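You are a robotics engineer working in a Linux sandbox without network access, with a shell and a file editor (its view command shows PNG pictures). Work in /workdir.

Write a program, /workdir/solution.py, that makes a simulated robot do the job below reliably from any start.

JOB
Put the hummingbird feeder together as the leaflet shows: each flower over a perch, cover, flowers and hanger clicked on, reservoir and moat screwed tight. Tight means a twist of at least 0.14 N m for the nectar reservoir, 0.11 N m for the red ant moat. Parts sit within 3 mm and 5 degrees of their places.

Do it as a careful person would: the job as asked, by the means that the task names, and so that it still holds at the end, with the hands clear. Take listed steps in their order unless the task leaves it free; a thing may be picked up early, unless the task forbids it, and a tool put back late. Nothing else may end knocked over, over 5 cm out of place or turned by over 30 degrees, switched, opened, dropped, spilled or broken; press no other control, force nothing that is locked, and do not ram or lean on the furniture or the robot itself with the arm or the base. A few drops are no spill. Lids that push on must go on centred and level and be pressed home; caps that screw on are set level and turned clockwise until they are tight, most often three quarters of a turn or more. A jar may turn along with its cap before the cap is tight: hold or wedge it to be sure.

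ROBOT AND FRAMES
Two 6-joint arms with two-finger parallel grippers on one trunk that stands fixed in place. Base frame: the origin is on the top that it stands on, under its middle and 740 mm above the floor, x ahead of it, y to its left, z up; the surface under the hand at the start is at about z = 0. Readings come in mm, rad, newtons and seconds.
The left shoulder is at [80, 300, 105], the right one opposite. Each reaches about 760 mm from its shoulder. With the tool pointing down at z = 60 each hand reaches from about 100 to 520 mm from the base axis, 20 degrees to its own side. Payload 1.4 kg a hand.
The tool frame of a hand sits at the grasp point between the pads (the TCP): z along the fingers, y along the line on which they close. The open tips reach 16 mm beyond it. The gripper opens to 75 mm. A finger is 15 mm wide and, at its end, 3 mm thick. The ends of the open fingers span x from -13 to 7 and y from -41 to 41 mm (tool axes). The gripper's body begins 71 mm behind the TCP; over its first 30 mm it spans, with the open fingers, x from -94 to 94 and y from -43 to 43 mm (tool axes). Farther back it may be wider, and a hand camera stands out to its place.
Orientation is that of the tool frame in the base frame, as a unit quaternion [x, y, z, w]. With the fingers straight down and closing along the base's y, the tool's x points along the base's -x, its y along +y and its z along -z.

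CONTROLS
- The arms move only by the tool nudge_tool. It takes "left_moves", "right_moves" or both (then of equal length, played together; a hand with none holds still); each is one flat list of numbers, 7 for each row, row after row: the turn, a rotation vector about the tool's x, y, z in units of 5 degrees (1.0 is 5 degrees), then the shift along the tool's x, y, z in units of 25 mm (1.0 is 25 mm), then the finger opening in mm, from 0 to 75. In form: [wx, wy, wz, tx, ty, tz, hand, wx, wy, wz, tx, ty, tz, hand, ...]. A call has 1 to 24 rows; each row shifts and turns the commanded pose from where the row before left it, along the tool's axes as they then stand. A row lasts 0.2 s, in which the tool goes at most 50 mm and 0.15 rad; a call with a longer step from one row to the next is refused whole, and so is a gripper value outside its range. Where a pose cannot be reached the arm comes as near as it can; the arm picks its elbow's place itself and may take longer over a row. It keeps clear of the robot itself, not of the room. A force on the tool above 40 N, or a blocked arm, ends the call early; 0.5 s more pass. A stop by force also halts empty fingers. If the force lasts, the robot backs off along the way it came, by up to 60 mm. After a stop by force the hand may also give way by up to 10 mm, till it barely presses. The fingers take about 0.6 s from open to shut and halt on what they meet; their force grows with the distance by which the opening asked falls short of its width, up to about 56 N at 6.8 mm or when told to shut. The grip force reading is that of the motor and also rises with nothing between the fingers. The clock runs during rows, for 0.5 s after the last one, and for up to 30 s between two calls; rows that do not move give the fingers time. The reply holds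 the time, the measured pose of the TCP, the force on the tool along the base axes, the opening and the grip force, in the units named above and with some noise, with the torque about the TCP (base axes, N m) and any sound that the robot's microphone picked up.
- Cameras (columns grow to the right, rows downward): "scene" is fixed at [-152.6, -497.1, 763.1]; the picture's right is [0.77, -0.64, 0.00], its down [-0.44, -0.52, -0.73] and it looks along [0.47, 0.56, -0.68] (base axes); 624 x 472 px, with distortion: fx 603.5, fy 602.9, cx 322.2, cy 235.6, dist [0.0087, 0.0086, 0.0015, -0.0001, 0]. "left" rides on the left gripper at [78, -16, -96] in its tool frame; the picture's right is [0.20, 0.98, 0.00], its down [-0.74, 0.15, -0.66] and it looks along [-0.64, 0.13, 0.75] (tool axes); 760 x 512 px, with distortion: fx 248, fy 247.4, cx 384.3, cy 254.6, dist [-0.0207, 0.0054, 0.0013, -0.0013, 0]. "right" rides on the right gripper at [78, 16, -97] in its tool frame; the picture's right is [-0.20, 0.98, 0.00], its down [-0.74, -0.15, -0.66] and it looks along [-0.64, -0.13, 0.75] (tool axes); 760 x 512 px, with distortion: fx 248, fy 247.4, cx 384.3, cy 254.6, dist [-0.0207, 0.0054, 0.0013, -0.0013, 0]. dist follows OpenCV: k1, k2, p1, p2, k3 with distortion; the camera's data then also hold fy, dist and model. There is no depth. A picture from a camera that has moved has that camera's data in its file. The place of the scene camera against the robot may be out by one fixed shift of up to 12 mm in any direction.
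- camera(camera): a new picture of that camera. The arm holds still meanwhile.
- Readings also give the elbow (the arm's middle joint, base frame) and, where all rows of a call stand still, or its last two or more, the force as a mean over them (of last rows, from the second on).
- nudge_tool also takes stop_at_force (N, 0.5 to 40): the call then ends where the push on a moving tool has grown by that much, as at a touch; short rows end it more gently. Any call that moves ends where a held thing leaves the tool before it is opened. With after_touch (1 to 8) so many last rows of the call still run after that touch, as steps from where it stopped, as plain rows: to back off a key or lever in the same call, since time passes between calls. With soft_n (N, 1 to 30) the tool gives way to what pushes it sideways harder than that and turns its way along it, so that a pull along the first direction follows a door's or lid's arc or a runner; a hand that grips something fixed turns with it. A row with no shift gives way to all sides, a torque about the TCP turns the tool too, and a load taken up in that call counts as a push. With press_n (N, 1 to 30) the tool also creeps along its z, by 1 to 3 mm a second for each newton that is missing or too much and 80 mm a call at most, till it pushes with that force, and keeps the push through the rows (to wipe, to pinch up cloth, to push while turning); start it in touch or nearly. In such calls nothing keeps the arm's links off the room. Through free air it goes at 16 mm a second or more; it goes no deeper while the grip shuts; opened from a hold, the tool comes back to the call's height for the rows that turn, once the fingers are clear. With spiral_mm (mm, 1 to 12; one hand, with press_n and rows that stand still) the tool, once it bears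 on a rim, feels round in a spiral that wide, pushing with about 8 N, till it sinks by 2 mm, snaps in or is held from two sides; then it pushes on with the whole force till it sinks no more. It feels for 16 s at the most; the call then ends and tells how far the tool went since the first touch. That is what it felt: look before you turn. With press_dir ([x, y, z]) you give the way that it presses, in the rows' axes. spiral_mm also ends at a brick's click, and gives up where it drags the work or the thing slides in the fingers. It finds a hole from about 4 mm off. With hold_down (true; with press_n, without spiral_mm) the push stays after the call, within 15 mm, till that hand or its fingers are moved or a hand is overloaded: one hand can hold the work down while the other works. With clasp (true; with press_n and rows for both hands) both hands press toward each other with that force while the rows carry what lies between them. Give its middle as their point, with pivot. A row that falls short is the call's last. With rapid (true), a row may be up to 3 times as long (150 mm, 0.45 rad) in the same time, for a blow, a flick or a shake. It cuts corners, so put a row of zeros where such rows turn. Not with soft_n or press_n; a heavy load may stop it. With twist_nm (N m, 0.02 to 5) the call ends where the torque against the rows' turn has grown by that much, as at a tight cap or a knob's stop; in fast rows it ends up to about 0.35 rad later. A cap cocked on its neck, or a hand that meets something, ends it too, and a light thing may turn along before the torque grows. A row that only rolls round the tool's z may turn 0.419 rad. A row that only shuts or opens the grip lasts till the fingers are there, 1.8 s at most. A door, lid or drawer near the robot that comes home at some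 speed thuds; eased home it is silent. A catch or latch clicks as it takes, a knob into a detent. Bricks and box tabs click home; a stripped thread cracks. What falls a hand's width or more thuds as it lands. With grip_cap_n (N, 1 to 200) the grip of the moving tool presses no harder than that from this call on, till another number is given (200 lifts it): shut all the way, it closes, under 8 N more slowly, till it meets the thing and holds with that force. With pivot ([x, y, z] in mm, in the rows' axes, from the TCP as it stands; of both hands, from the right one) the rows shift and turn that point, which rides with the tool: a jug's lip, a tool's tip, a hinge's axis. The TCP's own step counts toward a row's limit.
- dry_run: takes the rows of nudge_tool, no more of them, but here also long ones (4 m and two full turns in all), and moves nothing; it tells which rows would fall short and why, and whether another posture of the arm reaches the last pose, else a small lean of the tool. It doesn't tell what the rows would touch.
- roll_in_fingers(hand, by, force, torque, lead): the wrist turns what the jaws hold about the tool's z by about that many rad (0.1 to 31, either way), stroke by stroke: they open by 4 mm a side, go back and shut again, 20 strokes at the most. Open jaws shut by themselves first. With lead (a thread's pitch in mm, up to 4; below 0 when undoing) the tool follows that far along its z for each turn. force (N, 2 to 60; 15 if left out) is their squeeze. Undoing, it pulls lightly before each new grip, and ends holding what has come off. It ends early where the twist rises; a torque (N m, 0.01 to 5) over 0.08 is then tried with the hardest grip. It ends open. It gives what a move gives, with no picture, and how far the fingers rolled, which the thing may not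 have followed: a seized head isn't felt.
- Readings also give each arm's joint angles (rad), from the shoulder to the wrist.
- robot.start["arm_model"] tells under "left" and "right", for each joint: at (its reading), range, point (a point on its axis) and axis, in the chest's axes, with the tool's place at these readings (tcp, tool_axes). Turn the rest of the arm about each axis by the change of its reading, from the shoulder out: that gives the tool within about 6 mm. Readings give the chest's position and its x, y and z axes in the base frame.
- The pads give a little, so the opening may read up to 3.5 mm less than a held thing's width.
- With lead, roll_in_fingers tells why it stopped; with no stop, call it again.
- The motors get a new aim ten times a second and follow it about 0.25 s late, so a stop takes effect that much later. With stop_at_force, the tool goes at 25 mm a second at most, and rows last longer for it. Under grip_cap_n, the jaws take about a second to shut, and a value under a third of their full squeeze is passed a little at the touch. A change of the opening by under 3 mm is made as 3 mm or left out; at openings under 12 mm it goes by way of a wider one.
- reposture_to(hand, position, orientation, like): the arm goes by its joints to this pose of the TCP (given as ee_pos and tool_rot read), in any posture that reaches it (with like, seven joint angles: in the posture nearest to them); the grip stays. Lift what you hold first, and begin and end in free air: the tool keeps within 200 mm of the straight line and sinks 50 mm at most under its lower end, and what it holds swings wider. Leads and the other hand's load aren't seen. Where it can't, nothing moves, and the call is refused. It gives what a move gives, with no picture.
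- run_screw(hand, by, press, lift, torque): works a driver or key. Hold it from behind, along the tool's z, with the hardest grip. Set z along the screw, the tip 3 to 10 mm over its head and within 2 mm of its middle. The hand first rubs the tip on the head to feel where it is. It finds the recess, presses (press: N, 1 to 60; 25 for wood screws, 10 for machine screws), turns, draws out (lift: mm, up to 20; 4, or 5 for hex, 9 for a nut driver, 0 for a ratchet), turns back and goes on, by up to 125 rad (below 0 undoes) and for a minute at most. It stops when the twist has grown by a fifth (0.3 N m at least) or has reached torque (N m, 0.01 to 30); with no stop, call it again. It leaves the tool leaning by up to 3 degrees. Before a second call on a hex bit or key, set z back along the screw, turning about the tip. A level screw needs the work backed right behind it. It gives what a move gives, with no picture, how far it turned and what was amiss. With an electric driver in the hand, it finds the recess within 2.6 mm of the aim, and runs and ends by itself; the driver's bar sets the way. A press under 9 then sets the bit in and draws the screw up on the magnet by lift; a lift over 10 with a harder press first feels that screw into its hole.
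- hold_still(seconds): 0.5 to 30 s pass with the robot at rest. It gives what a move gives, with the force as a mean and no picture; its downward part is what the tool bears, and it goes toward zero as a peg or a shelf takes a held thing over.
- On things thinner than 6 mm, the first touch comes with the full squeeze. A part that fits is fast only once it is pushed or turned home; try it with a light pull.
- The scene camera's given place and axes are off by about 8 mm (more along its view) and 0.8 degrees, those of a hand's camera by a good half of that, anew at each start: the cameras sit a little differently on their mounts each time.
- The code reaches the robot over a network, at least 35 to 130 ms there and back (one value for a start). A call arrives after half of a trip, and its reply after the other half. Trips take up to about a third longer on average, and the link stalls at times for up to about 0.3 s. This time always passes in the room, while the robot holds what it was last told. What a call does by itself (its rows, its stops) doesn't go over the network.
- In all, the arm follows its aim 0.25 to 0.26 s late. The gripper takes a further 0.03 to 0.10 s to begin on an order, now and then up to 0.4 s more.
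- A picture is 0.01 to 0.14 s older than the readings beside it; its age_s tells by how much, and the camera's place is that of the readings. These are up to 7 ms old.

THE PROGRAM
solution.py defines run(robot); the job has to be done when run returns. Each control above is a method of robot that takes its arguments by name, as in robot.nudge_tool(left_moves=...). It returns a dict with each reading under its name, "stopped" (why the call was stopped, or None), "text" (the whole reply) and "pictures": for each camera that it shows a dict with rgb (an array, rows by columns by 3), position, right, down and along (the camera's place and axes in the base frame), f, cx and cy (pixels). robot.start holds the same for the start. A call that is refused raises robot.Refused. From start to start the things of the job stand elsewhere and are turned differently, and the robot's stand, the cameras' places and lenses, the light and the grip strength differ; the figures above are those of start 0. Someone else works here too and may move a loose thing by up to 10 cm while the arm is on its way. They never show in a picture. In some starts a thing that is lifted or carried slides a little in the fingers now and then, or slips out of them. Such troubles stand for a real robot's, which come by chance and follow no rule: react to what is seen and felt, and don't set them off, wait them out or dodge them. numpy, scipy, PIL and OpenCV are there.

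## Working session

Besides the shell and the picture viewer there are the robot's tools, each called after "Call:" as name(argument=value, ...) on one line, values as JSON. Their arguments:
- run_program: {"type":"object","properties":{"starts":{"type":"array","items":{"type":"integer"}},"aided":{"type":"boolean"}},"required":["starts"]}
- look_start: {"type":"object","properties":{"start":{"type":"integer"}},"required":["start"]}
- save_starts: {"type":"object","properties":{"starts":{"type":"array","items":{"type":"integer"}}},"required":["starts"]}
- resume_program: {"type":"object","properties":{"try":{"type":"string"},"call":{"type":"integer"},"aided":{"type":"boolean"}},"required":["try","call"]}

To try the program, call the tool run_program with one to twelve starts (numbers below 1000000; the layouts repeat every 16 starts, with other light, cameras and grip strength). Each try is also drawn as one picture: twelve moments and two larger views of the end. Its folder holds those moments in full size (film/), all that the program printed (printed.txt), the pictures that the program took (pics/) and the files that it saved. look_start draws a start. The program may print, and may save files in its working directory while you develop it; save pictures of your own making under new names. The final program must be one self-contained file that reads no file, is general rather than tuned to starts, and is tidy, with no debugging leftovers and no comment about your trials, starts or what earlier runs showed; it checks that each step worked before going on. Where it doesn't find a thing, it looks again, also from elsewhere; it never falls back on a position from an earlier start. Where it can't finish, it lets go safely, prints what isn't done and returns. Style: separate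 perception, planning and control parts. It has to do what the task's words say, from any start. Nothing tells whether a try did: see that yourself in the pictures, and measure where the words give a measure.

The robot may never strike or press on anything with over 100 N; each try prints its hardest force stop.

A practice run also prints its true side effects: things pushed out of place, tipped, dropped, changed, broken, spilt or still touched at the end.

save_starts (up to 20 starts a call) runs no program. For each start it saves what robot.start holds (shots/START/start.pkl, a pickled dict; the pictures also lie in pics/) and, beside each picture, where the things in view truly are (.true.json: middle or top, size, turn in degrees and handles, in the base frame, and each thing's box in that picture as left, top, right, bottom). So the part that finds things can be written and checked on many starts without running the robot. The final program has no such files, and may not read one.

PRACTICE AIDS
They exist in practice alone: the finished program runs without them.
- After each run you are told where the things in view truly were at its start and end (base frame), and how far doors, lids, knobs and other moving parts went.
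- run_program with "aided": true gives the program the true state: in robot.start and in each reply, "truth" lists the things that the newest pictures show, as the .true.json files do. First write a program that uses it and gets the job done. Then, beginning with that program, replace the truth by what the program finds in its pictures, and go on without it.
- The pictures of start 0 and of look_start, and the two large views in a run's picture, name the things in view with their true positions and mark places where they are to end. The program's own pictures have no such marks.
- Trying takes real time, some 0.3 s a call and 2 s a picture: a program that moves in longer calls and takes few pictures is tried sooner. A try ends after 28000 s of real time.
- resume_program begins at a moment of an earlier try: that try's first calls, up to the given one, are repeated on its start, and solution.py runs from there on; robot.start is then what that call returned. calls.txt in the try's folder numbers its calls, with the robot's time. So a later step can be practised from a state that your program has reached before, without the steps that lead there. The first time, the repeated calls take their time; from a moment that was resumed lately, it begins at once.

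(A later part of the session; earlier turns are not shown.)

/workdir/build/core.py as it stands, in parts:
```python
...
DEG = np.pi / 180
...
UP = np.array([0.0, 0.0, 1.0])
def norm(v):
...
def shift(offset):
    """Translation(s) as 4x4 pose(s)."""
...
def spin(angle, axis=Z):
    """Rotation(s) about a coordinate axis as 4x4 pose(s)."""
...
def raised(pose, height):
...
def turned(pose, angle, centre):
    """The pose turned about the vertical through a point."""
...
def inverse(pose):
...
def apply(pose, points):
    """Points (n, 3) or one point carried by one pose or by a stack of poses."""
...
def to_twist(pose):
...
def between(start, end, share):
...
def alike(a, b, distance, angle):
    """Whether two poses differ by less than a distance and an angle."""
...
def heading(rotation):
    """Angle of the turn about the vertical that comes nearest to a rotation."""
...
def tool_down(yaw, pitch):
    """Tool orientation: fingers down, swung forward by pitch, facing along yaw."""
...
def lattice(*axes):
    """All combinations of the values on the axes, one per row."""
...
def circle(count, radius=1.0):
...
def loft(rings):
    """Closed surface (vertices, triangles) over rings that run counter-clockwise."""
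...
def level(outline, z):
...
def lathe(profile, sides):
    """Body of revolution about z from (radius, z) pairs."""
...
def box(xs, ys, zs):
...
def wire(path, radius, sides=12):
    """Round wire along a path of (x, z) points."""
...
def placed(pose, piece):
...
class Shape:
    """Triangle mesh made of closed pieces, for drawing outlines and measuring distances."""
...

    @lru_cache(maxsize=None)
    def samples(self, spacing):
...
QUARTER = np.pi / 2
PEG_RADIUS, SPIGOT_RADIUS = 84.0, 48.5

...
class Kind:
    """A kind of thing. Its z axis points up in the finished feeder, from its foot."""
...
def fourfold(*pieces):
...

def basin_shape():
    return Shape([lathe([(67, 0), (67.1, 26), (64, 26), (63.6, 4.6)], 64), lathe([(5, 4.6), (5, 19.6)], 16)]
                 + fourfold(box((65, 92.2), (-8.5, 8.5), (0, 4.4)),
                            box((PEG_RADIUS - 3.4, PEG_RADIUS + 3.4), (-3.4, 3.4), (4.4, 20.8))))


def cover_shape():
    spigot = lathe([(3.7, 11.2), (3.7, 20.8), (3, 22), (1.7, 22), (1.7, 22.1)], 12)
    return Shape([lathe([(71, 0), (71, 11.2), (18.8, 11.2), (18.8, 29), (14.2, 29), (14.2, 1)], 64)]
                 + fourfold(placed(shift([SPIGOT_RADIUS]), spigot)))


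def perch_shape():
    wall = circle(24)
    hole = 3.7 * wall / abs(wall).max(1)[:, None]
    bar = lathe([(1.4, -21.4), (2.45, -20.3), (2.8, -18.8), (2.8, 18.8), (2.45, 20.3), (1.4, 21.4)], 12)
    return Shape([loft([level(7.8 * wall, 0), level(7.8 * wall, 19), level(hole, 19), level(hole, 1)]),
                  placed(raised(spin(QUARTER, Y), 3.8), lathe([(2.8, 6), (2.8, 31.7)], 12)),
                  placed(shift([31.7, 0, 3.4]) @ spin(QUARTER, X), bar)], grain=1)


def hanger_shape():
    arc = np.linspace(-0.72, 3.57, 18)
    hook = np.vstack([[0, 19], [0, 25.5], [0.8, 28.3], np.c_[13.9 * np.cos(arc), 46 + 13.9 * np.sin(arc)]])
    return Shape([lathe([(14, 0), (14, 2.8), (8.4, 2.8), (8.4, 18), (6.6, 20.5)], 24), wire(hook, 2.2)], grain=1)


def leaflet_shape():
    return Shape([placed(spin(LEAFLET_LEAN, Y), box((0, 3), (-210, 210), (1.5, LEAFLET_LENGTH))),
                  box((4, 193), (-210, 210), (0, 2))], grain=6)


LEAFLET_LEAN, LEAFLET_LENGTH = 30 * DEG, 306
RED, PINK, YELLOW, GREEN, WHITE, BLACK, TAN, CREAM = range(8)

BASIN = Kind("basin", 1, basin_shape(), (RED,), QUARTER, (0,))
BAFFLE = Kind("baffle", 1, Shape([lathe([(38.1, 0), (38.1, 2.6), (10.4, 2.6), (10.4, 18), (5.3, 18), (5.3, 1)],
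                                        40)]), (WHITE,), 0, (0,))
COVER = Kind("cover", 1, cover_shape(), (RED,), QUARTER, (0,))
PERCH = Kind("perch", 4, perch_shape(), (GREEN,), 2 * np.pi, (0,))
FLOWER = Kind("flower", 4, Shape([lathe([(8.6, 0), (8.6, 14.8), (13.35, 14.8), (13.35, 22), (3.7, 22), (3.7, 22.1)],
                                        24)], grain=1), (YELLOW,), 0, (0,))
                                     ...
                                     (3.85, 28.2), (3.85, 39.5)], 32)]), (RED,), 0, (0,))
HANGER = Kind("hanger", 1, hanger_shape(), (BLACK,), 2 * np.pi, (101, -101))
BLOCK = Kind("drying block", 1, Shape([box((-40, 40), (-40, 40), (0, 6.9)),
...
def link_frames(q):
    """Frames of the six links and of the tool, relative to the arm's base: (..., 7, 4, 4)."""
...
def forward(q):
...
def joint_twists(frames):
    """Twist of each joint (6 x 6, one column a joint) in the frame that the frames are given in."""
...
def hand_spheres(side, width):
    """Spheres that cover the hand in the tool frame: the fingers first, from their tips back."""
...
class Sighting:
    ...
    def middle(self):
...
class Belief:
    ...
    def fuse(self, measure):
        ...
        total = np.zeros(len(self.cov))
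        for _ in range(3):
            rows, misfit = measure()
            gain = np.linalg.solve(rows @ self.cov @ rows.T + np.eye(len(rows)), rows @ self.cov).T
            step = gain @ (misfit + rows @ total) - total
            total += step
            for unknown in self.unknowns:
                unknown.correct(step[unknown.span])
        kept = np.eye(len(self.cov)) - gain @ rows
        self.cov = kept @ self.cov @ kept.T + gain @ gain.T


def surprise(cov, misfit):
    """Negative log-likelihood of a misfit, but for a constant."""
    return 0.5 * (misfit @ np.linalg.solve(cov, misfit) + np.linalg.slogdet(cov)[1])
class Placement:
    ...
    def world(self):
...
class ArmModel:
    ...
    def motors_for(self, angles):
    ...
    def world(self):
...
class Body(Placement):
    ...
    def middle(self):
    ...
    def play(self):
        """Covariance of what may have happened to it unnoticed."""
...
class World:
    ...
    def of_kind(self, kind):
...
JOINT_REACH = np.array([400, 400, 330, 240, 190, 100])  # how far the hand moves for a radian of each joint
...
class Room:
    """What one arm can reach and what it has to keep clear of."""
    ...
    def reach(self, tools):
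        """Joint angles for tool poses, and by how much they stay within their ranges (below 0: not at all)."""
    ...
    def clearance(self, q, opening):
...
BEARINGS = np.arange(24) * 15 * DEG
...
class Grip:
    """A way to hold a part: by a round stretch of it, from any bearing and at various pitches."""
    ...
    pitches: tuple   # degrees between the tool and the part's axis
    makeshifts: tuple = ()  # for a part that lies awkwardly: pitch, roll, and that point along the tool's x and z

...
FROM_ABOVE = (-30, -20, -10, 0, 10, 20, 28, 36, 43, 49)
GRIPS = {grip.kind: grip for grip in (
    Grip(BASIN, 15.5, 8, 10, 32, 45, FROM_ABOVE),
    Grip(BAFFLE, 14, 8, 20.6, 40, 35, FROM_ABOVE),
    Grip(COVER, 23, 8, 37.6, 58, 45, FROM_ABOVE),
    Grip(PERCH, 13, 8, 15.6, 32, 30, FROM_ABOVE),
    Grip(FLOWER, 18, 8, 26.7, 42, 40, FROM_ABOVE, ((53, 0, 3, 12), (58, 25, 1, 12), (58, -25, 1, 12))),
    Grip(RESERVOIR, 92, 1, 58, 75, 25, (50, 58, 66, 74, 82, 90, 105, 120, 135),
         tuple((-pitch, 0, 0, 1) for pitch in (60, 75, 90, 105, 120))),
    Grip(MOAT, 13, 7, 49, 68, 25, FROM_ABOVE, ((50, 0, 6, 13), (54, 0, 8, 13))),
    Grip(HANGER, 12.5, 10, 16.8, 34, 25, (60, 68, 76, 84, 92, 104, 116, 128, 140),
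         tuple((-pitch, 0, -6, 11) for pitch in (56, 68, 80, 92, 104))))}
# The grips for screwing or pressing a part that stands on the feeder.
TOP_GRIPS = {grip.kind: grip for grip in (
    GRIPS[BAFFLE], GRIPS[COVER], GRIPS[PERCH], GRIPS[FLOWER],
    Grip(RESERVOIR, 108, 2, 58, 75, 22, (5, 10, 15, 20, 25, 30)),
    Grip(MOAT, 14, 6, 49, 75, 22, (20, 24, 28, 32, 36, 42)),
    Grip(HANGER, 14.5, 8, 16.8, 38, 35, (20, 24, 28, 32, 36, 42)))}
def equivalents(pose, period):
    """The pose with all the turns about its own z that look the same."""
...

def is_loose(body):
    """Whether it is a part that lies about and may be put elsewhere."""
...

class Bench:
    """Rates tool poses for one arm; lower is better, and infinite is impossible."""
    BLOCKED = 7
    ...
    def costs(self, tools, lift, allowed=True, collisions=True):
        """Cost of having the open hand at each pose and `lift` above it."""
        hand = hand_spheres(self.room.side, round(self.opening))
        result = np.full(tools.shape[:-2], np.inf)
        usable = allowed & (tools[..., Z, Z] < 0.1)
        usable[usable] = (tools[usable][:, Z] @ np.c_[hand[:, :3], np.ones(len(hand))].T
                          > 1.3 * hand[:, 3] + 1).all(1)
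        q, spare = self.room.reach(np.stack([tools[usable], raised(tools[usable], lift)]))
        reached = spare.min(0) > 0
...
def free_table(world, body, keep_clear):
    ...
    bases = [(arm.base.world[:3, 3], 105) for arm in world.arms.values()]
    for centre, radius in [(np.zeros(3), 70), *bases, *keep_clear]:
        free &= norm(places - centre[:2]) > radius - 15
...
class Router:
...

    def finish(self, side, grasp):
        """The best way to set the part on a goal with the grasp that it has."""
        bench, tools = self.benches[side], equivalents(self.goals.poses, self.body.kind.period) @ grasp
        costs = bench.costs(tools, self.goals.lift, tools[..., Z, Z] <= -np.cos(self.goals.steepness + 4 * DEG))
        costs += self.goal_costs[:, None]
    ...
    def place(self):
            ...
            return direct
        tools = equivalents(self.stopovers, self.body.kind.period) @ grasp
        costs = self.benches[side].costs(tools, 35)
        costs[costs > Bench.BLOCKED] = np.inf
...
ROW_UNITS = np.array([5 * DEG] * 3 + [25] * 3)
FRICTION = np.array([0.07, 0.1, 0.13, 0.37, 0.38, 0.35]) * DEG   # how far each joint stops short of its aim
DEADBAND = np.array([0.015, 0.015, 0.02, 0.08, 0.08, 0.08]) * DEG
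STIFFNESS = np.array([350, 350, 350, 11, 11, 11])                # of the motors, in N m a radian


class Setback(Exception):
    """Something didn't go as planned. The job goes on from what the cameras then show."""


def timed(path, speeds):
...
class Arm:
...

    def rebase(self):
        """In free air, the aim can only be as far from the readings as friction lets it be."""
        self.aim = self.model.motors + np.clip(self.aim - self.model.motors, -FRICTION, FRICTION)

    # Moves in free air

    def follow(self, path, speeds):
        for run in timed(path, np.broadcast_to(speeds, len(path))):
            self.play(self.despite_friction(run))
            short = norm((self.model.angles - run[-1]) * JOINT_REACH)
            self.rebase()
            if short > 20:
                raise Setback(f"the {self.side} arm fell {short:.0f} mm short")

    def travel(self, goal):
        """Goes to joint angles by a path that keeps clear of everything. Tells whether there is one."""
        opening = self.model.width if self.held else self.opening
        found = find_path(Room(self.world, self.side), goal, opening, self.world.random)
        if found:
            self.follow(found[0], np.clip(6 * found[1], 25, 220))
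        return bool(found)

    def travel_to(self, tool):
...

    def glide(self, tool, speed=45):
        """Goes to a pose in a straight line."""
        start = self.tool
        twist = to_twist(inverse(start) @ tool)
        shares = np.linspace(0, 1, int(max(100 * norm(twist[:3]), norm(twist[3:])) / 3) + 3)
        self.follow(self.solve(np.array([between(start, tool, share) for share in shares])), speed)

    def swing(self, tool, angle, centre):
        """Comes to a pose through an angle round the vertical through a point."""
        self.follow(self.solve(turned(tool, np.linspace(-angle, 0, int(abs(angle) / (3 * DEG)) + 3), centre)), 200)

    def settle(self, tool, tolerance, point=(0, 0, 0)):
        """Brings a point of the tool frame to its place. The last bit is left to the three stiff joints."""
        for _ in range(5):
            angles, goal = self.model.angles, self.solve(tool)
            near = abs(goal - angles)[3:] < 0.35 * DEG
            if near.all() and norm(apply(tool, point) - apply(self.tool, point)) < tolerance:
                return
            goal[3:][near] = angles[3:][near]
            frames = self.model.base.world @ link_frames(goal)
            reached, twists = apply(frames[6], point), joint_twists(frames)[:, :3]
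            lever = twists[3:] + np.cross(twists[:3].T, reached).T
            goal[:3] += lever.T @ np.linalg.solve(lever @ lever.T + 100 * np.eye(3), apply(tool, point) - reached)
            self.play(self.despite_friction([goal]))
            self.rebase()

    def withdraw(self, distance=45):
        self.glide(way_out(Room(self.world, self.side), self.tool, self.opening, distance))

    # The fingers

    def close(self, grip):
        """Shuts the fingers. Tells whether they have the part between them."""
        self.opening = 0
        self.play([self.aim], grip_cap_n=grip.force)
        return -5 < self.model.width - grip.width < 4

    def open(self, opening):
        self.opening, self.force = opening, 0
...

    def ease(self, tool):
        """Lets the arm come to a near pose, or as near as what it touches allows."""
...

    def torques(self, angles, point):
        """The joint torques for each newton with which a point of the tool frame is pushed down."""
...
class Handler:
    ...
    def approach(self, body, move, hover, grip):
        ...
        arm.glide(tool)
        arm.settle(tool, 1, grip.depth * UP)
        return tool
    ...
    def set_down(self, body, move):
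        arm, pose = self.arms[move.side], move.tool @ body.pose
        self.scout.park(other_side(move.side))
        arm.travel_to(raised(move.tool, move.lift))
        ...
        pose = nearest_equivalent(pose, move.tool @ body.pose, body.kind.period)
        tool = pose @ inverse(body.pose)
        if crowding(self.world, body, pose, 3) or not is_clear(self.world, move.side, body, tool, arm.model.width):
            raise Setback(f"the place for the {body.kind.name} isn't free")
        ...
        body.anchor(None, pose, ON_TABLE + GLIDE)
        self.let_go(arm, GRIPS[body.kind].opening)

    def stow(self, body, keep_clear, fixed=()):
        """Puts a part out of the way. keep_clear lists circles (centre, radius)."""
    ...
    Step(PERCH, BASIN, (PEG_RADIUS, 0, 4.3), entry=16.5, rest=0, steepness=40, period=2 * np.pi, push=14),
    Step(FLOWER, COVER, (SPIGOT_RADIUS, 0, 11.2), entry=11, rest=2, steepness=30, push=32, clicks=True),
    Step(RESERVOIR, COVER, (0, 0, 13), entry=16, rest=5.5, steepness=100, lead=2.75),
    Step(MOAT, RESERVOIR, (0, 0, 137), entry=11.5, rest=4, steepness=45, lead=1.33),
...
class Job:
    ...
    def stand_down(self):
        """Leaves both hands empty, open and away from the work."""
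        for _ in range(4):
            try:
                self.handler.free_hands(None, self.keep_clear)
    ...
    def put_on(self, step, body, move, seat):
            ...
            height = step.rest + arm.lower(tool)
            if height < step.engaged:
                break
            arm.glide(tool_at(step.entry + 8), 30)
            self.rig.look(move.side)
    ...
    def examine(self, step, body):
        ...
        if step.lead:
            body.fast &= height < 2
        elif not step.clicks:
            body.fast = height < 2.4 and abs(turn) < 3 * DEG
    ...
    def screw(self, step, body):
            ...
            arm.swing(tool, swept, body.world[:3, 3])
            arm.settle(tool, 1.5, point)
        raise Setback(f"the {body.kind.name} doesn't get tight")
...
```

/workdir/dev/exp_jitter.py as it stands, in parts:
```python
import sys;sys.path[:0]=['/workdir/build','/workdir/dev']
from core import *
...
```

```bash
cd /workdir; tail -n 3 runs/043*/printed.txt | cut -c1-900; bash dev/lg.sh 043_start0 0 420 | grep -v '== CK' | cut -c1-130 | head -120
```

```text
==> runs/043_start0/printed.txt <==
[1030] The feeder is put together. 
calls 1032 pics 162 clock 1967 real 1446 cpu 193

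==> runs/043_start2/printed.txt <==
[826] no way to move the hanger. [826] no way to move the hanger. [826] no way to move the hanger. [826] no way to move the hanger. ENOUGH
calls 826 pics 132 clock 1618 real 1213 cpu 161
0 START flo-?1 per-?1 bas-?5 
0 survey()
2 LOOK left flo-?3 bas-?3
4 LOOK left flo-?2 bas-?7
6 LOOK left flo-?2 flo6 
8 LOOK left res4 
11 LOOK left 
13 LOOK left bas3 
15 LOOK right 
17 LOOK right 
19 LOOK right han3 
21 LOOK right han3 
24 LOOK right 
26 LOOK right 
27 LOOK scene baf-?4
27 search()
27 make_out(baffle@[418 457 9])
29 LOOK left 
29 pick() -> [left tilt0 at[250 21 23] c7.0 b['reservoir'] gNone] 
29 stow(reservoir@[155 -68 29])
29 pick() -> [right tilt0 at[169 -57 30] c0.0 b[] gNone] 
32 LOOK right bas1 
42 LOOK right bas1 resH[0.5 1.6 1.2] 
42 set_down(reservoir@[154 -66 87] [right tilt1 at[299 -204 30] c0.0 b[] g5])
44 LOOK right han2 resH[-0.6 1.2 0 ] 
47 lower() -> -0.59 
51 LOOK right dry1 
51 pick() -> [left tilt0 at[250 21 23] c0.0 b[] gNone] 
54 LOOK left dry2 
61 LOOK left basH[-0.5 -1.6 -0.5] 
61 set_down(basin@[251 20 46] [left tilt1 at[270 10 23] c0.0 b[] g0])
64 LOOK left basH[0.4 -0.4 -0.4] 
68 lower() -> -1.15 
72 LOOK left flo1 
72 pick() -> [left tilt20 at[424 453 22] c0.7 b[] gNone] 
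74 LOOK left 
83 LOOK left bafH[1.1 -1.3 -0.4]
83 put_on(baffle baffle@[423 454 40] [left tilt20 at[266 8 26] c0.6 b[] g0])
85 LOOK left bafH[-0.2 -0.4 0 ]
92 LOOK left bafH[-0.1 -0.6 0.2]
99 LOOK left bafH[-0.8 0.2 1.2]
111 lower() -> -0.06 
111 press(baffle baffle@[269 10 13])
116 LOOK left bafF~[-0.1 -0.5 1.2]
116 examine(baffle baffle@[269 10 13]) -> True 
116 pick() -> [left tilt0 at[365 264 31] c0.0 b[] gNone] 
121 LOOK left 
130 LOOK left covH[-0.1 -1.8 -0.6]
130 put_on(cover cover@[366 265 46] [left tilt0 at[270 10 51] c0.0 b[] g0])
133 LOOK left covH[0 -0.4 -0.8] 
135 LOOK right covH[0.3 -0.4 -0.3] 
142 LOOK left covH[0.1 -0 -0.6] 
143 LOOK right covH[0.1 -0.1 -0.7] 
152 lower() -> -1.54 
152 press(cover cover@[269 10 33])
161 LOOK left covF~[-0.5 -0.2 -0.4] 
161 examine(cover cover@[269 10 34]) -> True 
161 pick() -> [left tilt0 at[331 373 21] c1.2 b[] gNone] 
161 pick() -> [right tilt28 at[441 35 20] c1.5 b[] gNone] 
161 pick() -> [left tilt30 at[186 308 20] c2.7 b[] gNone] 
161 pick() -> [right tilt36 at[357 -341 19] c2.7 b[] gNone] 
161 pick() -> [left tilt0 at[331 373 21] c1.2 b[] gNone] 
167 LOOK left 
173 LOOK left perH[-0.2 -1.5 -0.3] 
173 put_on(perch perch@[329 385 40] [left tilt0 at[329 70 26] c0.4 b[] g1])
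175 LOOK left perH[-0.9 -0.9 -1.2] 
182 LOOK left perH[-1 -0.6 -0.8] 
189 LOOK left perH[-1.1 -0.5 -0.8] 
200 lower() -> 2.85 
200 press(perch perch@[337 78 16])
208 LOOK left perF~[-0.7 -0.7 1.1] 
208 examine(perch perch@[337 79 14]) -> True 
208 pick() -> [right tilt28 at[441 35 20] c1.5 b[] gNone] 
208 pick() -> [left tilt30 at[186 308 20] c2.8 b[] gNone] 
208 pick() -> [right tilt36 at[357 -341 19] c2.7 b[] gNone] 
208 pick() -> [right tilt28 at[441 35 20] c1.5 b[] gNone] 
211 LOOK right 
221 LOOK right perH[-1.3 -1.5 -1.1] 
221 put_on(perch perch@[432 33 41] [right tilt27 at[331 -53 22] c1.3 b[] g0])
224 LOOK right perH[-0.7 -0.5 -0.4] 
231 LOOK right perH[-1.4 0.2 -0.2] 
235 LOOK right perH[-1 0.2 -0.6] 
246 lower() -> -0.89 
246 press(perch perch@[335 -58 13])
254 LOOK right perF~[-1.5 0.2 0 ] 
254 examine(perch perch@[337 -59 14]) -> True 
254 pick() -> [left tilt30 at[186 308 20] c2.8 b[] gNone] 
254 pick() -> [right tilt36 at[357 -341 19] c2.7 b[] gNone] 
254 pick() -> [right tilt36 at[357 -341 19] c2.7 b[] gNone] 
259 LOOK right 
266 LOOK right perH[-1.8 -0.4 -0.8]
266 set_down(perch@[347 -336 41] [right tilt36 at[79 77 19] c2.4 b[] gNone])
271 LOOK right perH[-0.5 1.5 0.6]
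274 lower() -> -0.16 
278 LOOK right 
278 pick() -> [right tilt0 at[75 82 21] c0.5 b[] gNone] 
281 LOOK right 
286 LOOK right perH[0.4 0 0.4]
286 put_on(perch perch@[89 82 40] [right tilt0 at[209 70 24] c0.6 b[] g0])
289 LOOK right perH[0.5 -0.1 -0.3]
296 LOOK right perH[0 -0.3 -0.2] bafF!
304 lower() -> 14.42 
306 LOOK right perH[-0.2 0.2 -0.3]
308 LOOK left perH[-0.1 -0.1 -1 ]
315 LOOK right perH[-0.2 0.4 -0.6]
316 LOOK left perH[-0.1 0.3 -0.5]
323 LOOK right perH[-0.1 -0 -0.5]
324 LOOK left perH[-0.1 -0 -0.6]
331 LOOK right perH[0.1 -0.3 0.4]
332 LOOK left perH[0.1 -0.3 -0.6]
343 lower() -> 3.24 
343 press(perch perch@[199 79 17])
351 LOOK right perF~[-0.2 -0.4 0 ] bafF!
351 examine(perch perch@[199 79 14]) -> True 
351 pick() -> [left tilt30 at[186 308 20] c2.7 b[] gNone] 
355 LOOK left 
360 LOOK left perH[0.8 -0.1 0.2] 
360 set_down(perch@[172 314 39] [left tilt30 at[311 218 19] c2.3 b[] gNone])
363 LOOK left perH[-0.3 -0.5 0.8] 
366 lower() -> 0.33 
```

```bash
cd /workdir/dev; cat > /tmp/e.py <<'E'
import sys;sys.path.insert(0,'/workdir/dev')
from ed import *
block('20','def basin_shape','def leaflet_shape','''def basin_shape():
    return Shape([lathe([(67.5, 0), (67.6, 25.5), (64, 25.5), (63.8, 4)], 64), lathe([(5, 4), (5, 19.2)], 16)]
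                 + fourfold(box((65, 92.5), (-8.7, 8.7), (0, 3.5)),
                            box((PEG_RADIUS - 3.4, PEG_RADIUS + 3.4), (-3.4, 3.4), (3.5, 20.2))))


def baffle_shape():
    return Shape([lathe([(38.2, 0), (38.2, 1.7), (11, 1.7), (11, 17.3), (5.3, 17.3), (5.3, 1)], 40)])


def cover_shape():
    spigot = lathe([(3.7, 10.6), (3.7, 20.4), (3, 21.6), (1.7, 21.6), (1.7, 21.7)], 12)
    return Shape([lathe([(70.7, 0), (71.4, 10.6), (18.9, 10.6), (18.9, 28.7), (14.2, 28.7), (14.2, 1)], 64)]
                 + fourfold(placed(shift([SPIGOT_RADIUS]), spigot)))


def perch_shape():
    wall = circle(24)
    hole = 3.7 * wall / abs(wall).max(1)[:, None]
    bar = lathe([(1.4, -21.4), (2.45, -20.3), (2.8, -18.8), (2.8, 18.8), (2.45, 20.3), (1.4, 21.4)], 12)
    return Shape([loft([level(7.95 * wall, 0), level(7.95 * wall, 19), level(hole, 19), level(hole, 1)]),
                  placed(raised(spin(QUARTER, Y), 3.6), lathe([(3, 6), (3, 31.7)], 12)),
                  placed(shift([31.7, 0, 3.1]) @ spin(QUARTER, X), bar)], grain=1)


def flower_shape():
    return Shape([lathe([(8.9, 0), (8.9, 14.3), (13.45, 14.3), (13.65, 21.8), (3.8, 21.8), (3.8, 21.9)], 24)], grain=1)


def reservoir_shape():
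    return Shape([lathe([(13.85, 0), (13.85, 17), (18, 17.5), (18.2, 21.5), (28.85, 45.9), (28.85, 121.2),
                         (24.5, 127.7), (18.8, 132.9), (18.8, 134.5), (3.5, 134.7), (3.5, 147.9)], 32)])


def moat_shape():
    return Shape([lathe([(24.5, 0), (24.6, 26.1), (21.4, 26.1), (21.4, 4.4), (9.2, 4.4), (9.2, 28), (3.85, 28),
                         (3.85, 39.1)], 32)])


def hanger_shape():
    arc = np.linspace(-0.72, 3.57, 18)
    hook = np.vstack([[0, 19], [0, 25.7], [0.8, 28.5], np.c_[13.9 * np.cos(arc), 45.9 + 13.9 * np.sin(arc)]])
    return Shape([lathe([(14.6, 0), (14.6, 2.9), (8.55, 2.9), (8.55, 18.2), (6.75, 19.9)], 24), wire(hook, 2.25)],
                 grain=1)


''')
block('20','BAFFLE = Kind','COVER = Kind','BAFFLE = Kind("baffle", 1, baffle_shape(), (WHITE,), 0, (0,))\n')
block('20','FLOWER = Kind','HANGER = Kind','''FLOWER = Kind("flower", 4, flower_shape(), (YELLOW,), 0, (0,))
RESERVOIR = Kind("reservoir", 1, reservoir_shape(), (RED, PINK, RED), 0, (90,), bands=(18.5, 132.5))
MOAT = Kind("moat", 1, moat_shape(), (RED,), 0, (0,))
''')
sub('20','84.0, 48.5','84.0, 48.8')
sub('70','[0.07, 0.1, 0.13, 0.37','[0.07, 0.14, 0.16, 0.37')
sub('70','''

class Setback''','''FINE = {"soft_n": 30}                                            # a yielding move ends more exactly at its aim


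class Setback''') if 0 else sub('70','''in N m a radian
''','''in N m a radian
YIELDING = {"soft_n": 30}                                        # such moves also end nearer to their aims
''')
block('70','    def rebase(self)','    def travel(self','''    def rebase(self):
        """In free air, the aim can only be as far from the readings as friction lets it be."""
        self.aim = self.model.motors + np.clip(self.aim - self.model.motors, -FRICTION, FRICTION)

    # Moves in free air

    def steer(self, path, **options):
        """Goes through these joint angles. A joint that has moved then trails its aim by all its friction."""
        before, aims = self.model.motors, self.despite_friction(path)
        lag = FRICTION * np.sign(aims[-1] - self.model.motors_for(path[-1]))
        self.play(aims, **options)
        self.rebase()
        self.aim = np.where(abs(self.model.motors - before) > 3 * DEADBAND, self.model.motors + lag, self.aim)
        short = norm((self.model.angles - path[-1]) * JOINT_REACH)
        if short > 20:
            raise Setback(f"the {self.side} arm fell {short:.0f} mm short")

    def follow(self, path, speeds, **options):
        for run in timed(path, np.broadcast_to(speeds, len(path))):
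            self.steer(run, **options)

''')
block('70','    def glide(self','    def withdraw','''    def glide(self, tool, speed=45):
        """Goes to a pose in a straight line."""
        start = self.tool
        twist = to_twist(inverse(start) @ tool)
        shares = np.linspace(0, 1, int(max(100 * norm(twist[:3]), norm(twist[3:])) / 3) + 3)
        self.follow(self.solve(np.array([between(start, tool, share) for share in shares])), speed, **YIELDING)

    def swing(self, tool, angle, centre):
        """Comes to a pose through an angle round the vertical through a point."""
        self.follow(self.solve(turned(tool, np.linspace(-angle, 0, int(abs(angle) / (3 * DEG)) + 3), centre)), 200)

    def pinpoint(self, tool, point, height=0):
        """Joint angles that bring a point of the tool frame to a height over its place in a pose.

        Wrist joints stick, so those that are about right stay as they are, and the stiff joints make up for it.
        """
        q, angles = self.solve(tool), self.model.angles
        q[3:] = np.where(abs(q - angles)[3:] < 0.45 * DEG, angles[3:], q[3:])
        for _ in range(3):
            frames = self.model.base.world @ link_frames(q)
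            reached, twists = apply(frames[6], point), joint_twists(frames)[:, :3]
            lever = twists[3:] + np.cross(twists[:3].T, reached).T
            miss = apply(tool, point) + height * UP - reached
            q[:3] += lever.T @ np.linalg.solve(lever @ lever.T + 100 * np.eye(3), miss)
        return q

    def hover(self, tool, point, height=0):
        """Brings a point of the tool frame to a height over its place in a near pose."""
        start, goal = self.model.angles, self.pinpoint(tool, point, height)
        self.steer(np.linspace(start, goal, int(norm(forward(goal)[:3, 3] - forward(start)[:3, 3]) / 5) + 2)[1:],
                   **YIELDING)

    def settle(self, tool, point, tolerance):
        for _ in range(2):
            if norm(apply(tool, point) - apply(self.tool, point)) > tolerance:
                self.hover(tool, point)

''')
block('70','    def ease(self','    def torques','''    def lean(self, q):
        """Lets the arm come to near joint angles, or as near as what it touches allows."""
        goal, self.force = self.despite_friction([q])[0], 0
        self.play(np.linspace(self.aim, goal, 3)[1:], **YIELDING)

    def ease(self, tool):
        self.lean(self.solve(tool))

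    def lower(self, tool):
        """Goes down to a pose and a little beyond, until it bears. Returns how high above the pose that is."""
        height = self.tool[Z, 3] - tool[Z, 3]
        for asked in np.linspace(height, -2.5, max(int((height + 2.5) / 4.5), 0) + 2)[1:]:
            self.ease(raised(tool, asked))
            height = self.tool[Z, 3] - tool[Z, 3]
            if height > asked + 2.2:
                break
        return height

    def insert(self, tool, point, depth):
        """Lowers a point of the tool frame through its place in a pose and on by a depth, until it bears.

        Returns how much of the depth is left.
        """
        for height in (5, 3, 1.5):
            self.hover(tool, point, height)
        self.lean(self.pinpoint(tool, point, -3))
        sunk = (apply(tool, point) - apply(self.tool, point))[Z]
        return depth - sunk if sunk < 0.8 else self.lower(raised(tool, -depth))

''')
sub('80','arm.settle(tool, 1, grip.depth * UP)','arm.settle(tool, grip.depth * UP, 1.2)')
sub('80','arm.settle(tool, 1.5, point)','arm.settle(tool, point, 2.5)')
block('80','            for _ in range(4):\n                tool, foot','            if height < step.engaged','''            for _ in range(3):
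                tool, foot = tool_at(step.entry), body.pose[:3, 3]
                if not alike(tool_at(step.rest), move.tool, 20, 12 * DEG) or not is_clear(
                        self.world, move.side, body, tool_at(step.rest), arm.model.width):
                    raise Setback(f"the {body.kind.name} or the feeder has shifted")
                if alike(raised(tool, 7), arm.tool, 3, 2.5 * DEG):
                    break
                arm.hover(tool, foot, 7)
                for camera in cameras:
                    self.rig.look(camera)
            tool = tool_at(step.rest)
            height = step.rest + arm.insert(tool_at(step.entry), body.pose[:3, 3], step.entry - step.rest)
''')
sub('80','arm.glide(tool_at(step.entry + 8), 30)','arm.glide(raised(arm.tool, step.entry + 12 - height), 30)')
sub('80','entry=11, rest=2, steepness=30','entry=10, rest=4, steepness=30')
sub('80','(0, 0, 13), entry=16, rest=5.5','(0, 0, 13.4), entry=15.5, rest=5.3')
sub('80','body.fast &= height < 2\n','body.fast &= height < max(2, step.lead)\n')
sub('80','(SPIGOT_RADIUS, 0, 11.2)','(SPIGOT_RADIUS, 0, 11)')
E
python3 /tmp/e.py; cd ..; python3 dev/build.py; bash dev/lg.sh 043_start0 420 1040 | grep -v '== CK\|pick()\|LOOK' | cut -c1-130 | head -70; bash dev/lg.sh 043_start2 780 830 | cut -c1-130 | head -30
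```

```text
2827 lines
420 put_on(flower flower@[216 -202 43] [right tilt10 at[231 45 58] c0.1 b[] g3])
444 lower() -> 6.32 
466 lower() -> 2.83 
466 press(flower flower@[234 44 46])
474 examine(flower flower@[234 44 41]) -> True 
489 put_on(flower flower@[358 -244 43] [right tilt1 at[301 -24 59] c0.0 b[] g1])
506 lower() -> 3.22 
506 press(flower flower@[302 -25 46])
515 examine(flower flower@[302 -25 41]) -> True 
528 put_on(flower flower@[220 186 44] [left tilt11 at[302 43 58] c0.1 b[] g1])
543 lower() -> 7.34 
558 lower() -> 5.92 
585 lower() -> 3.12 
585 press(flower flower@[302 45 46])
593 examine(flower flower@[302 44 41]) -> True 
605 put_on(flower flower@[419 103 39] [left tilt10 at[233 -23 61] c0.0 b[] g0])
623 lower() -> 2.94 
623 press(flower flower@[232 -24 46])
632 examine(flower flower@[233 -24 41]) -> True 
644 put_on(reservoir reservoir@[287 -223 89] [right tilt74 at[269 9 130] c1.1 b[] g0])
665 lower() -> 8.27 
685 lower() -> 1.26 
689 examine(reservoir reservoir@[268 10 114]) -> True 
689 screw(reservoir reservoir@[268 10 114])
771 examine(reservoir reservoir@[259 13 108]) -> True 
771 screw(reservoir reservoir@[259 13 108])
787 examine(reservoir reservoir@[262 12 106]) -> True 
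797 put_on(moat moat@[446 -289 74] [right tilt28 at[260 9 192] c0.1 b[] g0])
819 lower() -> -1.49 
823 examine(moat moat@[263 12 193]) -> True 
823 screw(moat moat@[263 12 193])
954 examine(moat moat@[241 12 190]) -> True 
964 set_down(hanger@[448 -44 46] [right tilt16 at[282 -167 22] c3.5 b[] gNone])
970 lower() -> -0.43 
981 put_on(hanger hanger@[289 -181 49] [right tilt68 at[244 4 216] c1.8 b[] g10])
1004 lower() -> -0.89 
1008 examine(hanger hanger@[241 12 228]) -> True 
1008 press_again(hanger hanger@[241 12 228])
1017 press(hanger hanger@[241 12 229])
1026 examine(hanger hanger@[241 12 228]) -> True 
1026 make_out(perch@[201 -77 15])
1028 examine(perch perch@[200 -77 15]) -> True 
1028 examine(perch perch@[150 50 15]) -> True 
1028 make_out(perch@[279 101 14])
1030 examine(perch perch@[279 101 14]) -> True 
1030 examine(perch perch@[329 -27 14]) -> True 
1030 PRINT The feeder is put together.
789 LOOK left floF
802 LOOK left floF
813 LOOK left moaF~[1.2 0.1 -0.4] 
815 LOOK left moaF~[0.9 0 -0.6] 
815 == CK a moat
815 examine(moat moat@[298 37 189]) -> True 
815 == CK a moat
815 == CK a hanger
815 pick() -> [left tilt3 at[91 -84 22] c3.4 b[] gNone] 
817 LOOK left 
826 LOOK left hanH[2.1 2.6 3.9]
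826 PRINT Trying again: no way to move the hanger.
826 == CK a hanger
826 PRINT Trying again: no way to move the hanger.
826 == CK a hanger
826 PRINT Trying again: no way to move the hanger.
826 == CK a hanger
826 PRINT Trying again: no way to move the hanger.
```

```bash
cd /workdir; cat /tmp/a.py; echo ------; cat /tmp/b.py; cp /tmp/a.py dev/grasps16.py; cp /tmp/b.py dev/reach.py
```

```text
import sys;sys.path.insert(0,'/workdir/dev')
from mock import *
def world(k):
    T=layout(k)
    def observe(w,pic):
        if not w.bodies:
            for kind,P in T:
                b=Body(w.belief,kind);w.bodies.append(b);b.anchor(None,P,ON_TABLE);b.confirmed=b.turn_known=True
                w.floor.extend(apply(P,kind.shape.vertices),0 if kind is LEAFLET else 35)
    World.observe=observe
    return World(start(k))
if __name__=='__main__':
  for k in range(16):
    w=world(k)
    for b in w.bodies:
        if b.kind not in GRIPS: continue
        g=GRIPS[b.kind];n=[];m=[]
        for side in SIDES:
            B=Bench(w,side,b,g.opening);G,clear=g.grasps,g.penalties(side)<np.inf
            n.append((B.costs(b.world@G,40,clear)<np.inf).sum());m.append((B.costs(b.world@G,40,clear,False)<np.inf).sum())
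        d=[(b.middle-nominal_base(s)[:3,3])[:2] for s in SIDES];d=min(d,key=norm)
        if sum(n)<6: print(k,b.kind.name,b.middle.round(),'r',round(norm(d)),'axis rel. outward',round(wrap(np.arctan2(b.world[1,2],b.world[0,2])-np.arctan2(d[1],d[0]))/DEG),n,m)
  for k,g in GRIPS.items(): print(k.name,np.isfinite(g.penalties('left')).sum(0))
  for k,g in TOP_GRIPS.items(): print('top',k.name,np.isfinite(g.penalties('left')).sum(0))
------
import sys;sys.path.insert(0,'/tmp')
from a import *
def probe(kind,variants):
    g=GRIPS[kind];hand=hand_spheres('right',g.opening)
    for p,r,x,z in variants:
        G=shift(g.height*UP)@tool_down(0,p*DEG)@spin(r*DEG)@shift([-x,0,-z]);c=apply(G,hand[:,:3]);low=c[:,2]-hand[:,3]
        best=max((R for R in range(600,760) for yaw in np.arange(-20,21,5) if all(np.isfinite(q:=backward(raised(shift([R,0,0])@spin(yaw*DEG)@G,h))).all() and (q>JOINT_LOW+.04).all() and (q<JOINT_HIGH-.04).all() for h in(0,32))),default=0)
        print(kind.name,(p,r,x,z),'reach',best,'tips %.1f cam %.1f body %.1f'%(low[:66].min(),low[-1],low[66:-1].min()))
probe(FLOWER,[(49,0,0,8),(53,0,3,12),(56,0,3,13),(56,20,2,12),(58,25,1,12),(58,-25,1,12),(60,30,1,12),(60,-30,1,12)])
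probe(MOAT,[(49,0,0,7),(50,0,6,13),(54,0,8,13),(52,0,10,14)])
w=world(3);b=w.of_kind(RESERVOIR)[0];g=GRIPS[RESERVOIR];B=Bench(w,'right',b,75);T=b.world@g.grasps;ok=B.costs(T,40,True,False)<np.inf
for i,j in np.argwhere(ok):
    c=B.room.clearance(B.room.reach(np.stack([T[i,j],raised(T[i,j],40)]))[0],75);print(i,j,[(t.kind.name,round(x)) for t,x in zip(B.room.things,c.things.min(0)) if x<15])
```

```bash
cd /workdir/dev; cat > /tmp/e.py <<'E'
import sys;sys.path.insert(0,'/workdir/dev')
from ed import *
sub('80','entry=10, rest=4, steepness=30','entry=10.5, rest=3, steepness=30')
block('65','    makeshifts: tuple','    @lru_cache','''    makeshifts: tuple = ()  # for a part that lies awkwardly: pitch, roll, height, and that point's tool x and z

    @cached_property
    def grasps(self):
        """Tool poses in the part's frame, by bearing and pitch."""
        usual = [(pitch, 0, self.height, 0, self.depth) for pitch in self.pitches]
        pitch, roll, height, x, z = np.array([*usual, *self.makeshifts], float).T
        return raised(tool_down(BEARINGS[:, None], pitch * DEG) @ spin(roll * DEG) @ shift(-np.c_[x, 0 * x, z]), height)

''')
block('65','GRIPS = {grip.kind','# The grips for screwing','''GRIPS = {grip.kind: grip for grip in (
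    Grip(BASIN, 15.2, 8, 10, 32, 45, FROM_ABOVE),
    Grip(BAFFLE, 13.5, 8, 21, 40, 35, FROM_ABOVE),
    Grip(COVER, 23, 8, 37.6, 58, 45, FROM_ABOVE),
    Grip(PERCH, 13, 8, 15.6, 32, 30, FROM_ABOVE),
    Grip(FLOWER, 18, 8, 26.7, 42, 40, FROM_ABOVE,
         ((53, 0, 18, 3, 12), *[(pitch, side * roll, 18, 2, 12) for pitch, roll in ((56, 18), (59, 27))
                                for side in (-1, 1)])),
    Grip(RESERVOIR, 92, 1, 58, 75, 25, (50, 58, 66, 74, 82, 90, 105, 120, 135),
         (*[(-pitch, 0, 92, 0, 1) for pitch in (60, 75, 90, 105, 120)],
          *[(pitch, 0, height, 0, 5) for pitch in (-90, 66, 90, 120) for height in (62, 108)])),
    Grip(MOAT, 13, 7, 49, 68, 25, FROM_ABOVE, ((52, 0, 18, 3, 11), (56, 0, 20, 4, 13), (59, 0, 21, 6, 13))),
    Grip(HANGER, 12.5, 10, 16.8, 34, 25, (60, 68, 76, 84, 92, 104),
         (*[(-pitch, 0, 12.5, -6, 11) for pitch in (56, 68, 80, 92, 104)],
          *[(pitch, 0, 13, 3, 13) for pitch in (116, 128, 140)])))}
''')
sub('65','''class Bench:
''','''def table_gaps(side, tools, opening):
    """By how much the hand at each pose stays above the table, beyond a margin."""
    hand = hand_spheres(side, round(opening))
    return (tools[..., Z, :] @ np.c_[hand[:, :3], np.ones(len(hand))].T - 1.12 * hand[:, 3] - 1.4).min(-1)


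def off_table(side, tools, opening):
    """The tool poses, raised by a few millimetres where the hand would touch the table."""
    return raised(tools, (0.01 - table_gaps(side, tools, opening)).clip(0, 7))


class Bench:
''')
block('65','        hand = hand_spheres(self.room.side','        q, spare = self.room.reach(np.stack([tools[usable]','''        result = np.full(tools.shape[:-2], np.inf)
        usable = allowed & (tools[..., Z, Z] < 0.1)
        usable[usable] = table_gaps(self.room.side, tools[usable], self.opening) > 0
''')
sub('65','''        bench, tools = self.benches[side], equivalents(self.goals.poses, self.body.kind.period) @ grasp
''','''        bench, tools = self.benches[side], self.holding(self.goals.poses, side, grasp)
''')
sub('65','''        tools = equivalents(self.stopovers, self.body.kind.period) @ grasp
''','''        tools = self.holding(self.stopovers, side, grasp)
''')
sub('65','''    def finish(self, side, grasp):''','''    def holding(self, poses, side, grasp):
        """Tool poses that hold the part at each of the poses, in all the turns that look the same."""
        return off_table(side, equivalents(poses, self.body.kind.period) @ grasp, self.grip.opening)

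    def finish(self, side, grasp):''')
sub('80','''        arm, pose = self.arms[move.side], move.tool @ body.pose
''','''        arm, pose, opening = self.arms[move.side], resting(body.kind, move.tool @ body.pose), GRIPS[body.kind].opening
''')
sub('80','''        tool = pose @ inverse(body.pose)
        if crowding''','''        tool = off_table(move.side, pose @ inverse(body.pose), opening)
        if crowding''')
sub('80','''        self.let_go(arm, GRIPS[body.kind].opening)

    def stow''','''        self.let_go(arm, opening)

    def stow''')
sub('65','''def is_loose(body):''','''def resting(kind, pose):
    """The pose, moved up or down until the part touches the table."""
    return raised(pose, -apply(pose, kind.shape.vertices)[:, Z].min())


def is_loose(body):''')
sub('65','[(np.zeros(3), 70), *bases','[(np.zeros(3), 125), *bases')
E
python3 /tmp/e.py; cd ..; python3 dev/build.py; export OMP_NUM_THREADS=1; python3 dev/grasps16.py
```

```text
2849 lines
1 hanger [483. 250.   9.] r 426 axis rel. outward 180 [np.int64(2), np.int64(0)] [np.int64(2), np.int64(0)]
3 reservoir [ 489. -365.   29.] r 434 axis rel. outward -177 [np.int64(0), np.int64(1)] [np.int64(0), np.int64(12)]
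3 hanger [460. -89.   9.] r 452 axis rel. outward -1 [np.int64(1), np.int64(3)] [np.int64(1), np.int64(3)]
8 hanger [486. 296.   9.] r 426 axis rel. outward 36 [np.int64(4), np.int64(0)] [np.int64(4), np.int64(0)]
9 hanger [620. 431.   9.] r 575 axis rel. outward -49 [np.int64(0), np.int64(0)] [np.int64(0), np.int64(0)]
11 flower [ 760. -203.   11.] r 707 axis rel. outward -8 [np.int64(0), np.int64(0)] [np.int64(0), np.int64(0)]
11 moat [ 731. -283.   20.] r 671 axis rel. outward -1 [np.int64(0), np.int64(3)] [np.int64(0), np.int64(3)]
11 hanger [ 416. -154.    9.] r 385 axis rel. outward -152 [np.int64(0), np.int64(2)] [np.int64(0), np.int64(2)]
12 perch [ 142. -346.   10.] r 94 axis rel. outward 29 [np.int64(0), np.int64(1)] [np.int64(6), np.int64(83)]
13 hanger [284. 181.   9.] r 254 axis rel. outward 153 [np.int64(2), np.int64(0)] [np.int64(2), np.int64(1)]
14 moat [ 729. -177.   20.] r 680 axis rel. outward -10 [np.int64(0), np.int64(0)] [np.int64(0), np.int64(1)]
15 perch [142. 341.  10.] r 92 axis rel. outward -27 [np.int64(3), np.int64(0)] [np.int64(83), np.int64(2)]
15 hanger [238. 256.   9.] r 183 axis rel. outward -160 [np.int64(1), np.int64(0)] [np.int64(2), np.int64(3)]
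basin [24 24 24 24 24 24 24 24 24 24]
baffle [24 24 24 24 24 24 24 24 24 24]
cover [24 24 24 24 24 24 24 24 24 24]
perch [14 16 16 16 14 14 14 14 16 16]
flower [24 24 24 24 24 24 24 24 24 24 24 24 24 24 24]
reservoir [24 24 24 24 24 24 24 24 24 24 24 24 24 24 24 24 24 24 24 24 24 24]
moat [24 24 24 24 24 24 24 24 24 24 24 24 24]
hanger [10 12 24 24 24  0 24 24 24  0  0 24  0  0]
top baffle [24 24 24 24 24 24 24 24 24 24]
top cover [24 24 24 24 24 24 24 24 24 24]
top perch [14 16 16 16 14 14 14 14 16 16]
top flower [24 24 24 24 24 24 24 24 24 24 24 24 24 24 24]
top reservoir [24 24 24 24 24 24]
top moat [24 24 24 24 24 24]
top hanger [10 10 10 10 10 10]
```

```bash
cd /workdir; export OMP_NUM_THREADS=1; cat > /tmp/c.py <<'E'
import sys;sys.path.insert(0,'/workdir/dev')
from grasps16 import *
for k,kind in((11,FLOWER),(14,MOAT),(11,MOAT)):
    w=world(k);b=max(w.of_kind(kind),key=lambda b:b.middle[0]);print(k,kind.name,b.middle.round(),[(t.kind.name,t.middle.round().tolist(),round(heading(t.world)/DEG)) for t in w.bodies if t is not b and norm(t.middle-b.middle)<230])
    g=GRIPS[kind];B=Bench(w,'right',b,g.opening);T=b.world@g.grasps;ok=B.costs(T,32,True,False)<np.inf
    for i,j in np.argwhere(ok):
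        c=B.room.clearance(B.room.reach(np.stack([T[i,j],raised(T[i,j],32)]))[0],g.opening);print('  ',i,j,[(t.kind.name,round(x)) for t,x in zip(B.room.things,c.things.min(0)) if x<15])
E
python3 /tmp/c.py; ls shots/11/pics
```

```text
11 flower [ 760. -203.   11.] [('moat', [731.0, -283.0, 20.0], 36), ('drying block', [608.0, -170.0, 13.0], -45)]
14 moat [ 729. -177.   20.] [('flower', [702.0, -351.0, 11.0], 72), ('flower', [667.0, -245.0, 11.0], -138), ('drying block', [537.0, -170.0, 13.0], -45)]
   23 10 [('drying block', 1)]
11 moat [ 731. -283.   20.] [('perch', [651.0, -447.0, 10.0], -18), ('flower', [760.0, -203.0, 11.0], -137), ('reservoir', [541.0, -329.0, 29.0], 11), ('drying block', [608.0, -170.0, 13.0], -45)]
   21 10 [('drying block', 9)]
   22 9 []
   22 10 [('reservoir', 14)]
   23 10 [('reservoir', 11)]
000_left.json
000_left.png
000_left.true.json
000_right.json
000_right.png
000_right.true.json
000_scene.json
000_scene.png
000_scene.true.json
```

View /workdir/shots/11/pics/000_scene.png

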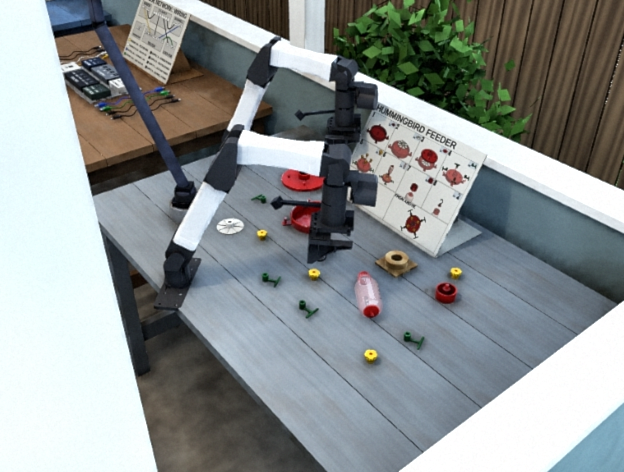

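```bash
cd /workdir; cat > solution.py <<'E'
import sys;sys.path[:0]=['/workdir/build','/workdir/dev']
from core import *
np.set_printoptions(suppress=True,precision=1)
def run(r):
    job=Job(r);job.look_round();w=job.world;side='right';arm=job.arms[side];job.scout.park('left')
    for pitch,roll in((0,0),(58,0),(70,0),(62,25),(62,-25)):
        room=Room(w,side);hand=hand_spheres(side,75)
        P=lattice(np.arange(250,700,15),np.arange(-600,200,15));yaw=np.arctan2(P[:,1]+300,P[:,0]-60)
        T=shift(P)@tool_down(yaw,pitch*DEG)@spin(roll*DEG);arm.opening=20;hand=hand_spheres(side,20)
        low=(apply(T[0],hand[:,:3])[:,2]-hand[:,3]);T=raised(T,-low.min())
        q,sp=room.reach(np.stack([raised(T,-10),raised(T,40)]));ok=np.flatnonzero(sp.min(0)>.08);c=room.clearance(q[0,ok],20)
        v=np.minimum(c.things.min(1),c.robot)-c.overhang;t=T[ok[v.argmax()]];print(pitch,roll,'at',t[:3,3],'gap',v.max(),'tips',low[:66].min()-low.min(),'cam',low[-1]-low.min())
        arm.travel_to(raised(t,40));job.rig.look(side);arm.glide(raised(t,10));out=[]
        for h in np.arange(8,-22,-2):
            arm.ease(raised(t,h));z=arm.tool[2,3]-t[2,3];out.append(f"{h}:{z:.1f}/{job.rig.reply[side+'_wrist_force'][2]:.0f}")
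            if z>h+3.5: break
        print('  ',' '.join(out));arm.glide(raised(t,40))
E
python3 dev/build.py
```

```text
2849 lines
```

Call:
run_program(starts=[11], aided=true)

```text
start 11: the program crashed; ended at 128 s after 54 calls; force stops 0; side effects: none; picture: runs/048_start11/film.png
truly, at the start (base frame, mm): feeder basin middle [369.0, 10.0, 13.0], turned -28.0 degrees; white baffle ring middle [136.0, -48.0, 9.0], turned -1.0 degrees; green perch middle [292.0, -274.0, 10.0], turned -11.0 degrees; green perch middle [195.0, 101.0, 10.0], turned 140.0 degrees; green perch middle [651.0, -447.0, 10.0], turned -18.0 degrees; green perch middle [397.0, -372.0, 10.0], turned -35.0 degrees; feeder cover middle [310.0, 235.0, 15.0], turned -127.0 degrees; yellow flower port middle [238.0, -95.0, 11.0], turned 41.0 degrees; yellow flower port middle [400.0, -250.0, 11.0], turned -39.0 degrees; yellow flower port middle [760.0, -203.0, 11.0], turned -137.0 degrees; yellow flower port middle [558.0, -518.0, 11.0], turned -69.0 degrees; nectar reservoir middle [541.0, -329.0, 29.0], turned -169.0 degrees; red ant moat middle [731.0, -283.0, 20.0], turned 36.0 degrees; hanger middle [416.0, -154.0, 8.0], turned -40.0 degrees; drying block middle [608.0, -170.0, 13.0], turned -45.0 degrees; leaflet middle [631.0, 87.0, 133.0], turned -46.0 degrees
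truly, at the end (base frame, mm): feeder basin middle [369.0, 10.0, 13.0], turned -28.0 degrees; white baffle ring middle [136.0, -48.0, 9.0], turned -1.0 degrees; green perch middle [292.0, -274.0, 10.0], turned -11.0 degrees; green perch middle [195.0, 101.0, 10.0], turned 140.0 degrees; green perch middle [651.0, -447.0, 10.0], turned -18.0 degrees; feeder cover middle [310.0, 235.0, 15.0], turned -127.0 degrees; yellow flower port middle [760.0, -203.0, 11.0], turned -137.0 degrees; yellow flower port middle [558.0, -518.0, 11.0], turned -69.0 degrees; nectar reservoir middle [541.0, -329.0, 29.0], turned -169.0 degrees; red ant moat middle [731.0, -283.0, 20.0], turned 36.0 degrees; hanger middle [416.0, -154.0, 8.0], turned -40.0 degrees; drying block middle [608.0, -170.0, 13.0], turned -45.0 degrees; leaflet middle [631.0, 87.0, 133.0], turned -46.0 degrees
0 0 at [ 265.  -195.    15.9] gap 40.0 tips 0.0 cam 97.89999999999999
   8:7.7/0 6:6.3/0 4:3.6/1 2:2.5/0 0:1.1/6 -2:0.5/13 -4:0.4/19
58 0 at [ 430.  -450.    34.2] gap 38.32153295615049 tips 20.799923601264638 cam 0.0
   8:10.2/0 6:6.7/1 4:4.7/1 2:2.8/1 0:0.9/1 -2:-0.8/2 -4:-3.4/1 -6:-4.4/10 -8:-5.2/11 -10:-5.9/1
Traceback (most recent call last):
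  File "solution.py", line 17, in run
    print('  ',' '.join(out));arm.glide(raised(t,40))
                              ~~~~~~~~~^^^^^^^^^^^^^^
  File "/workdir/build/core.py", line 2244, in glide
    self.follow(self.solve(np.array([between(start, tool, share) for share in shares])), speed, **YIELDING)
    ~~~~~~~~~~~^^^^^^^^^^^^^^^^^^^^^^^^^^^^^^^^^^^^^^^^^^^^^^^^^^^^^^^^^^^^^^^^^^^^^^^^^^^^^^^^^^^^^^^^^^^^
  File "/workdir/build/core.py", line 2225, in follow
    self.steer(run, **options)
    ~~~~~~~~~~^^^^^^^^^^^^^^^^
  File "/workdir/build/core.py", line 2221, in steer
    raise Setback(f"the {self.side} arm fell {short:.0f} mm short")
core.Setback: the right arm fell 25 mm short
```

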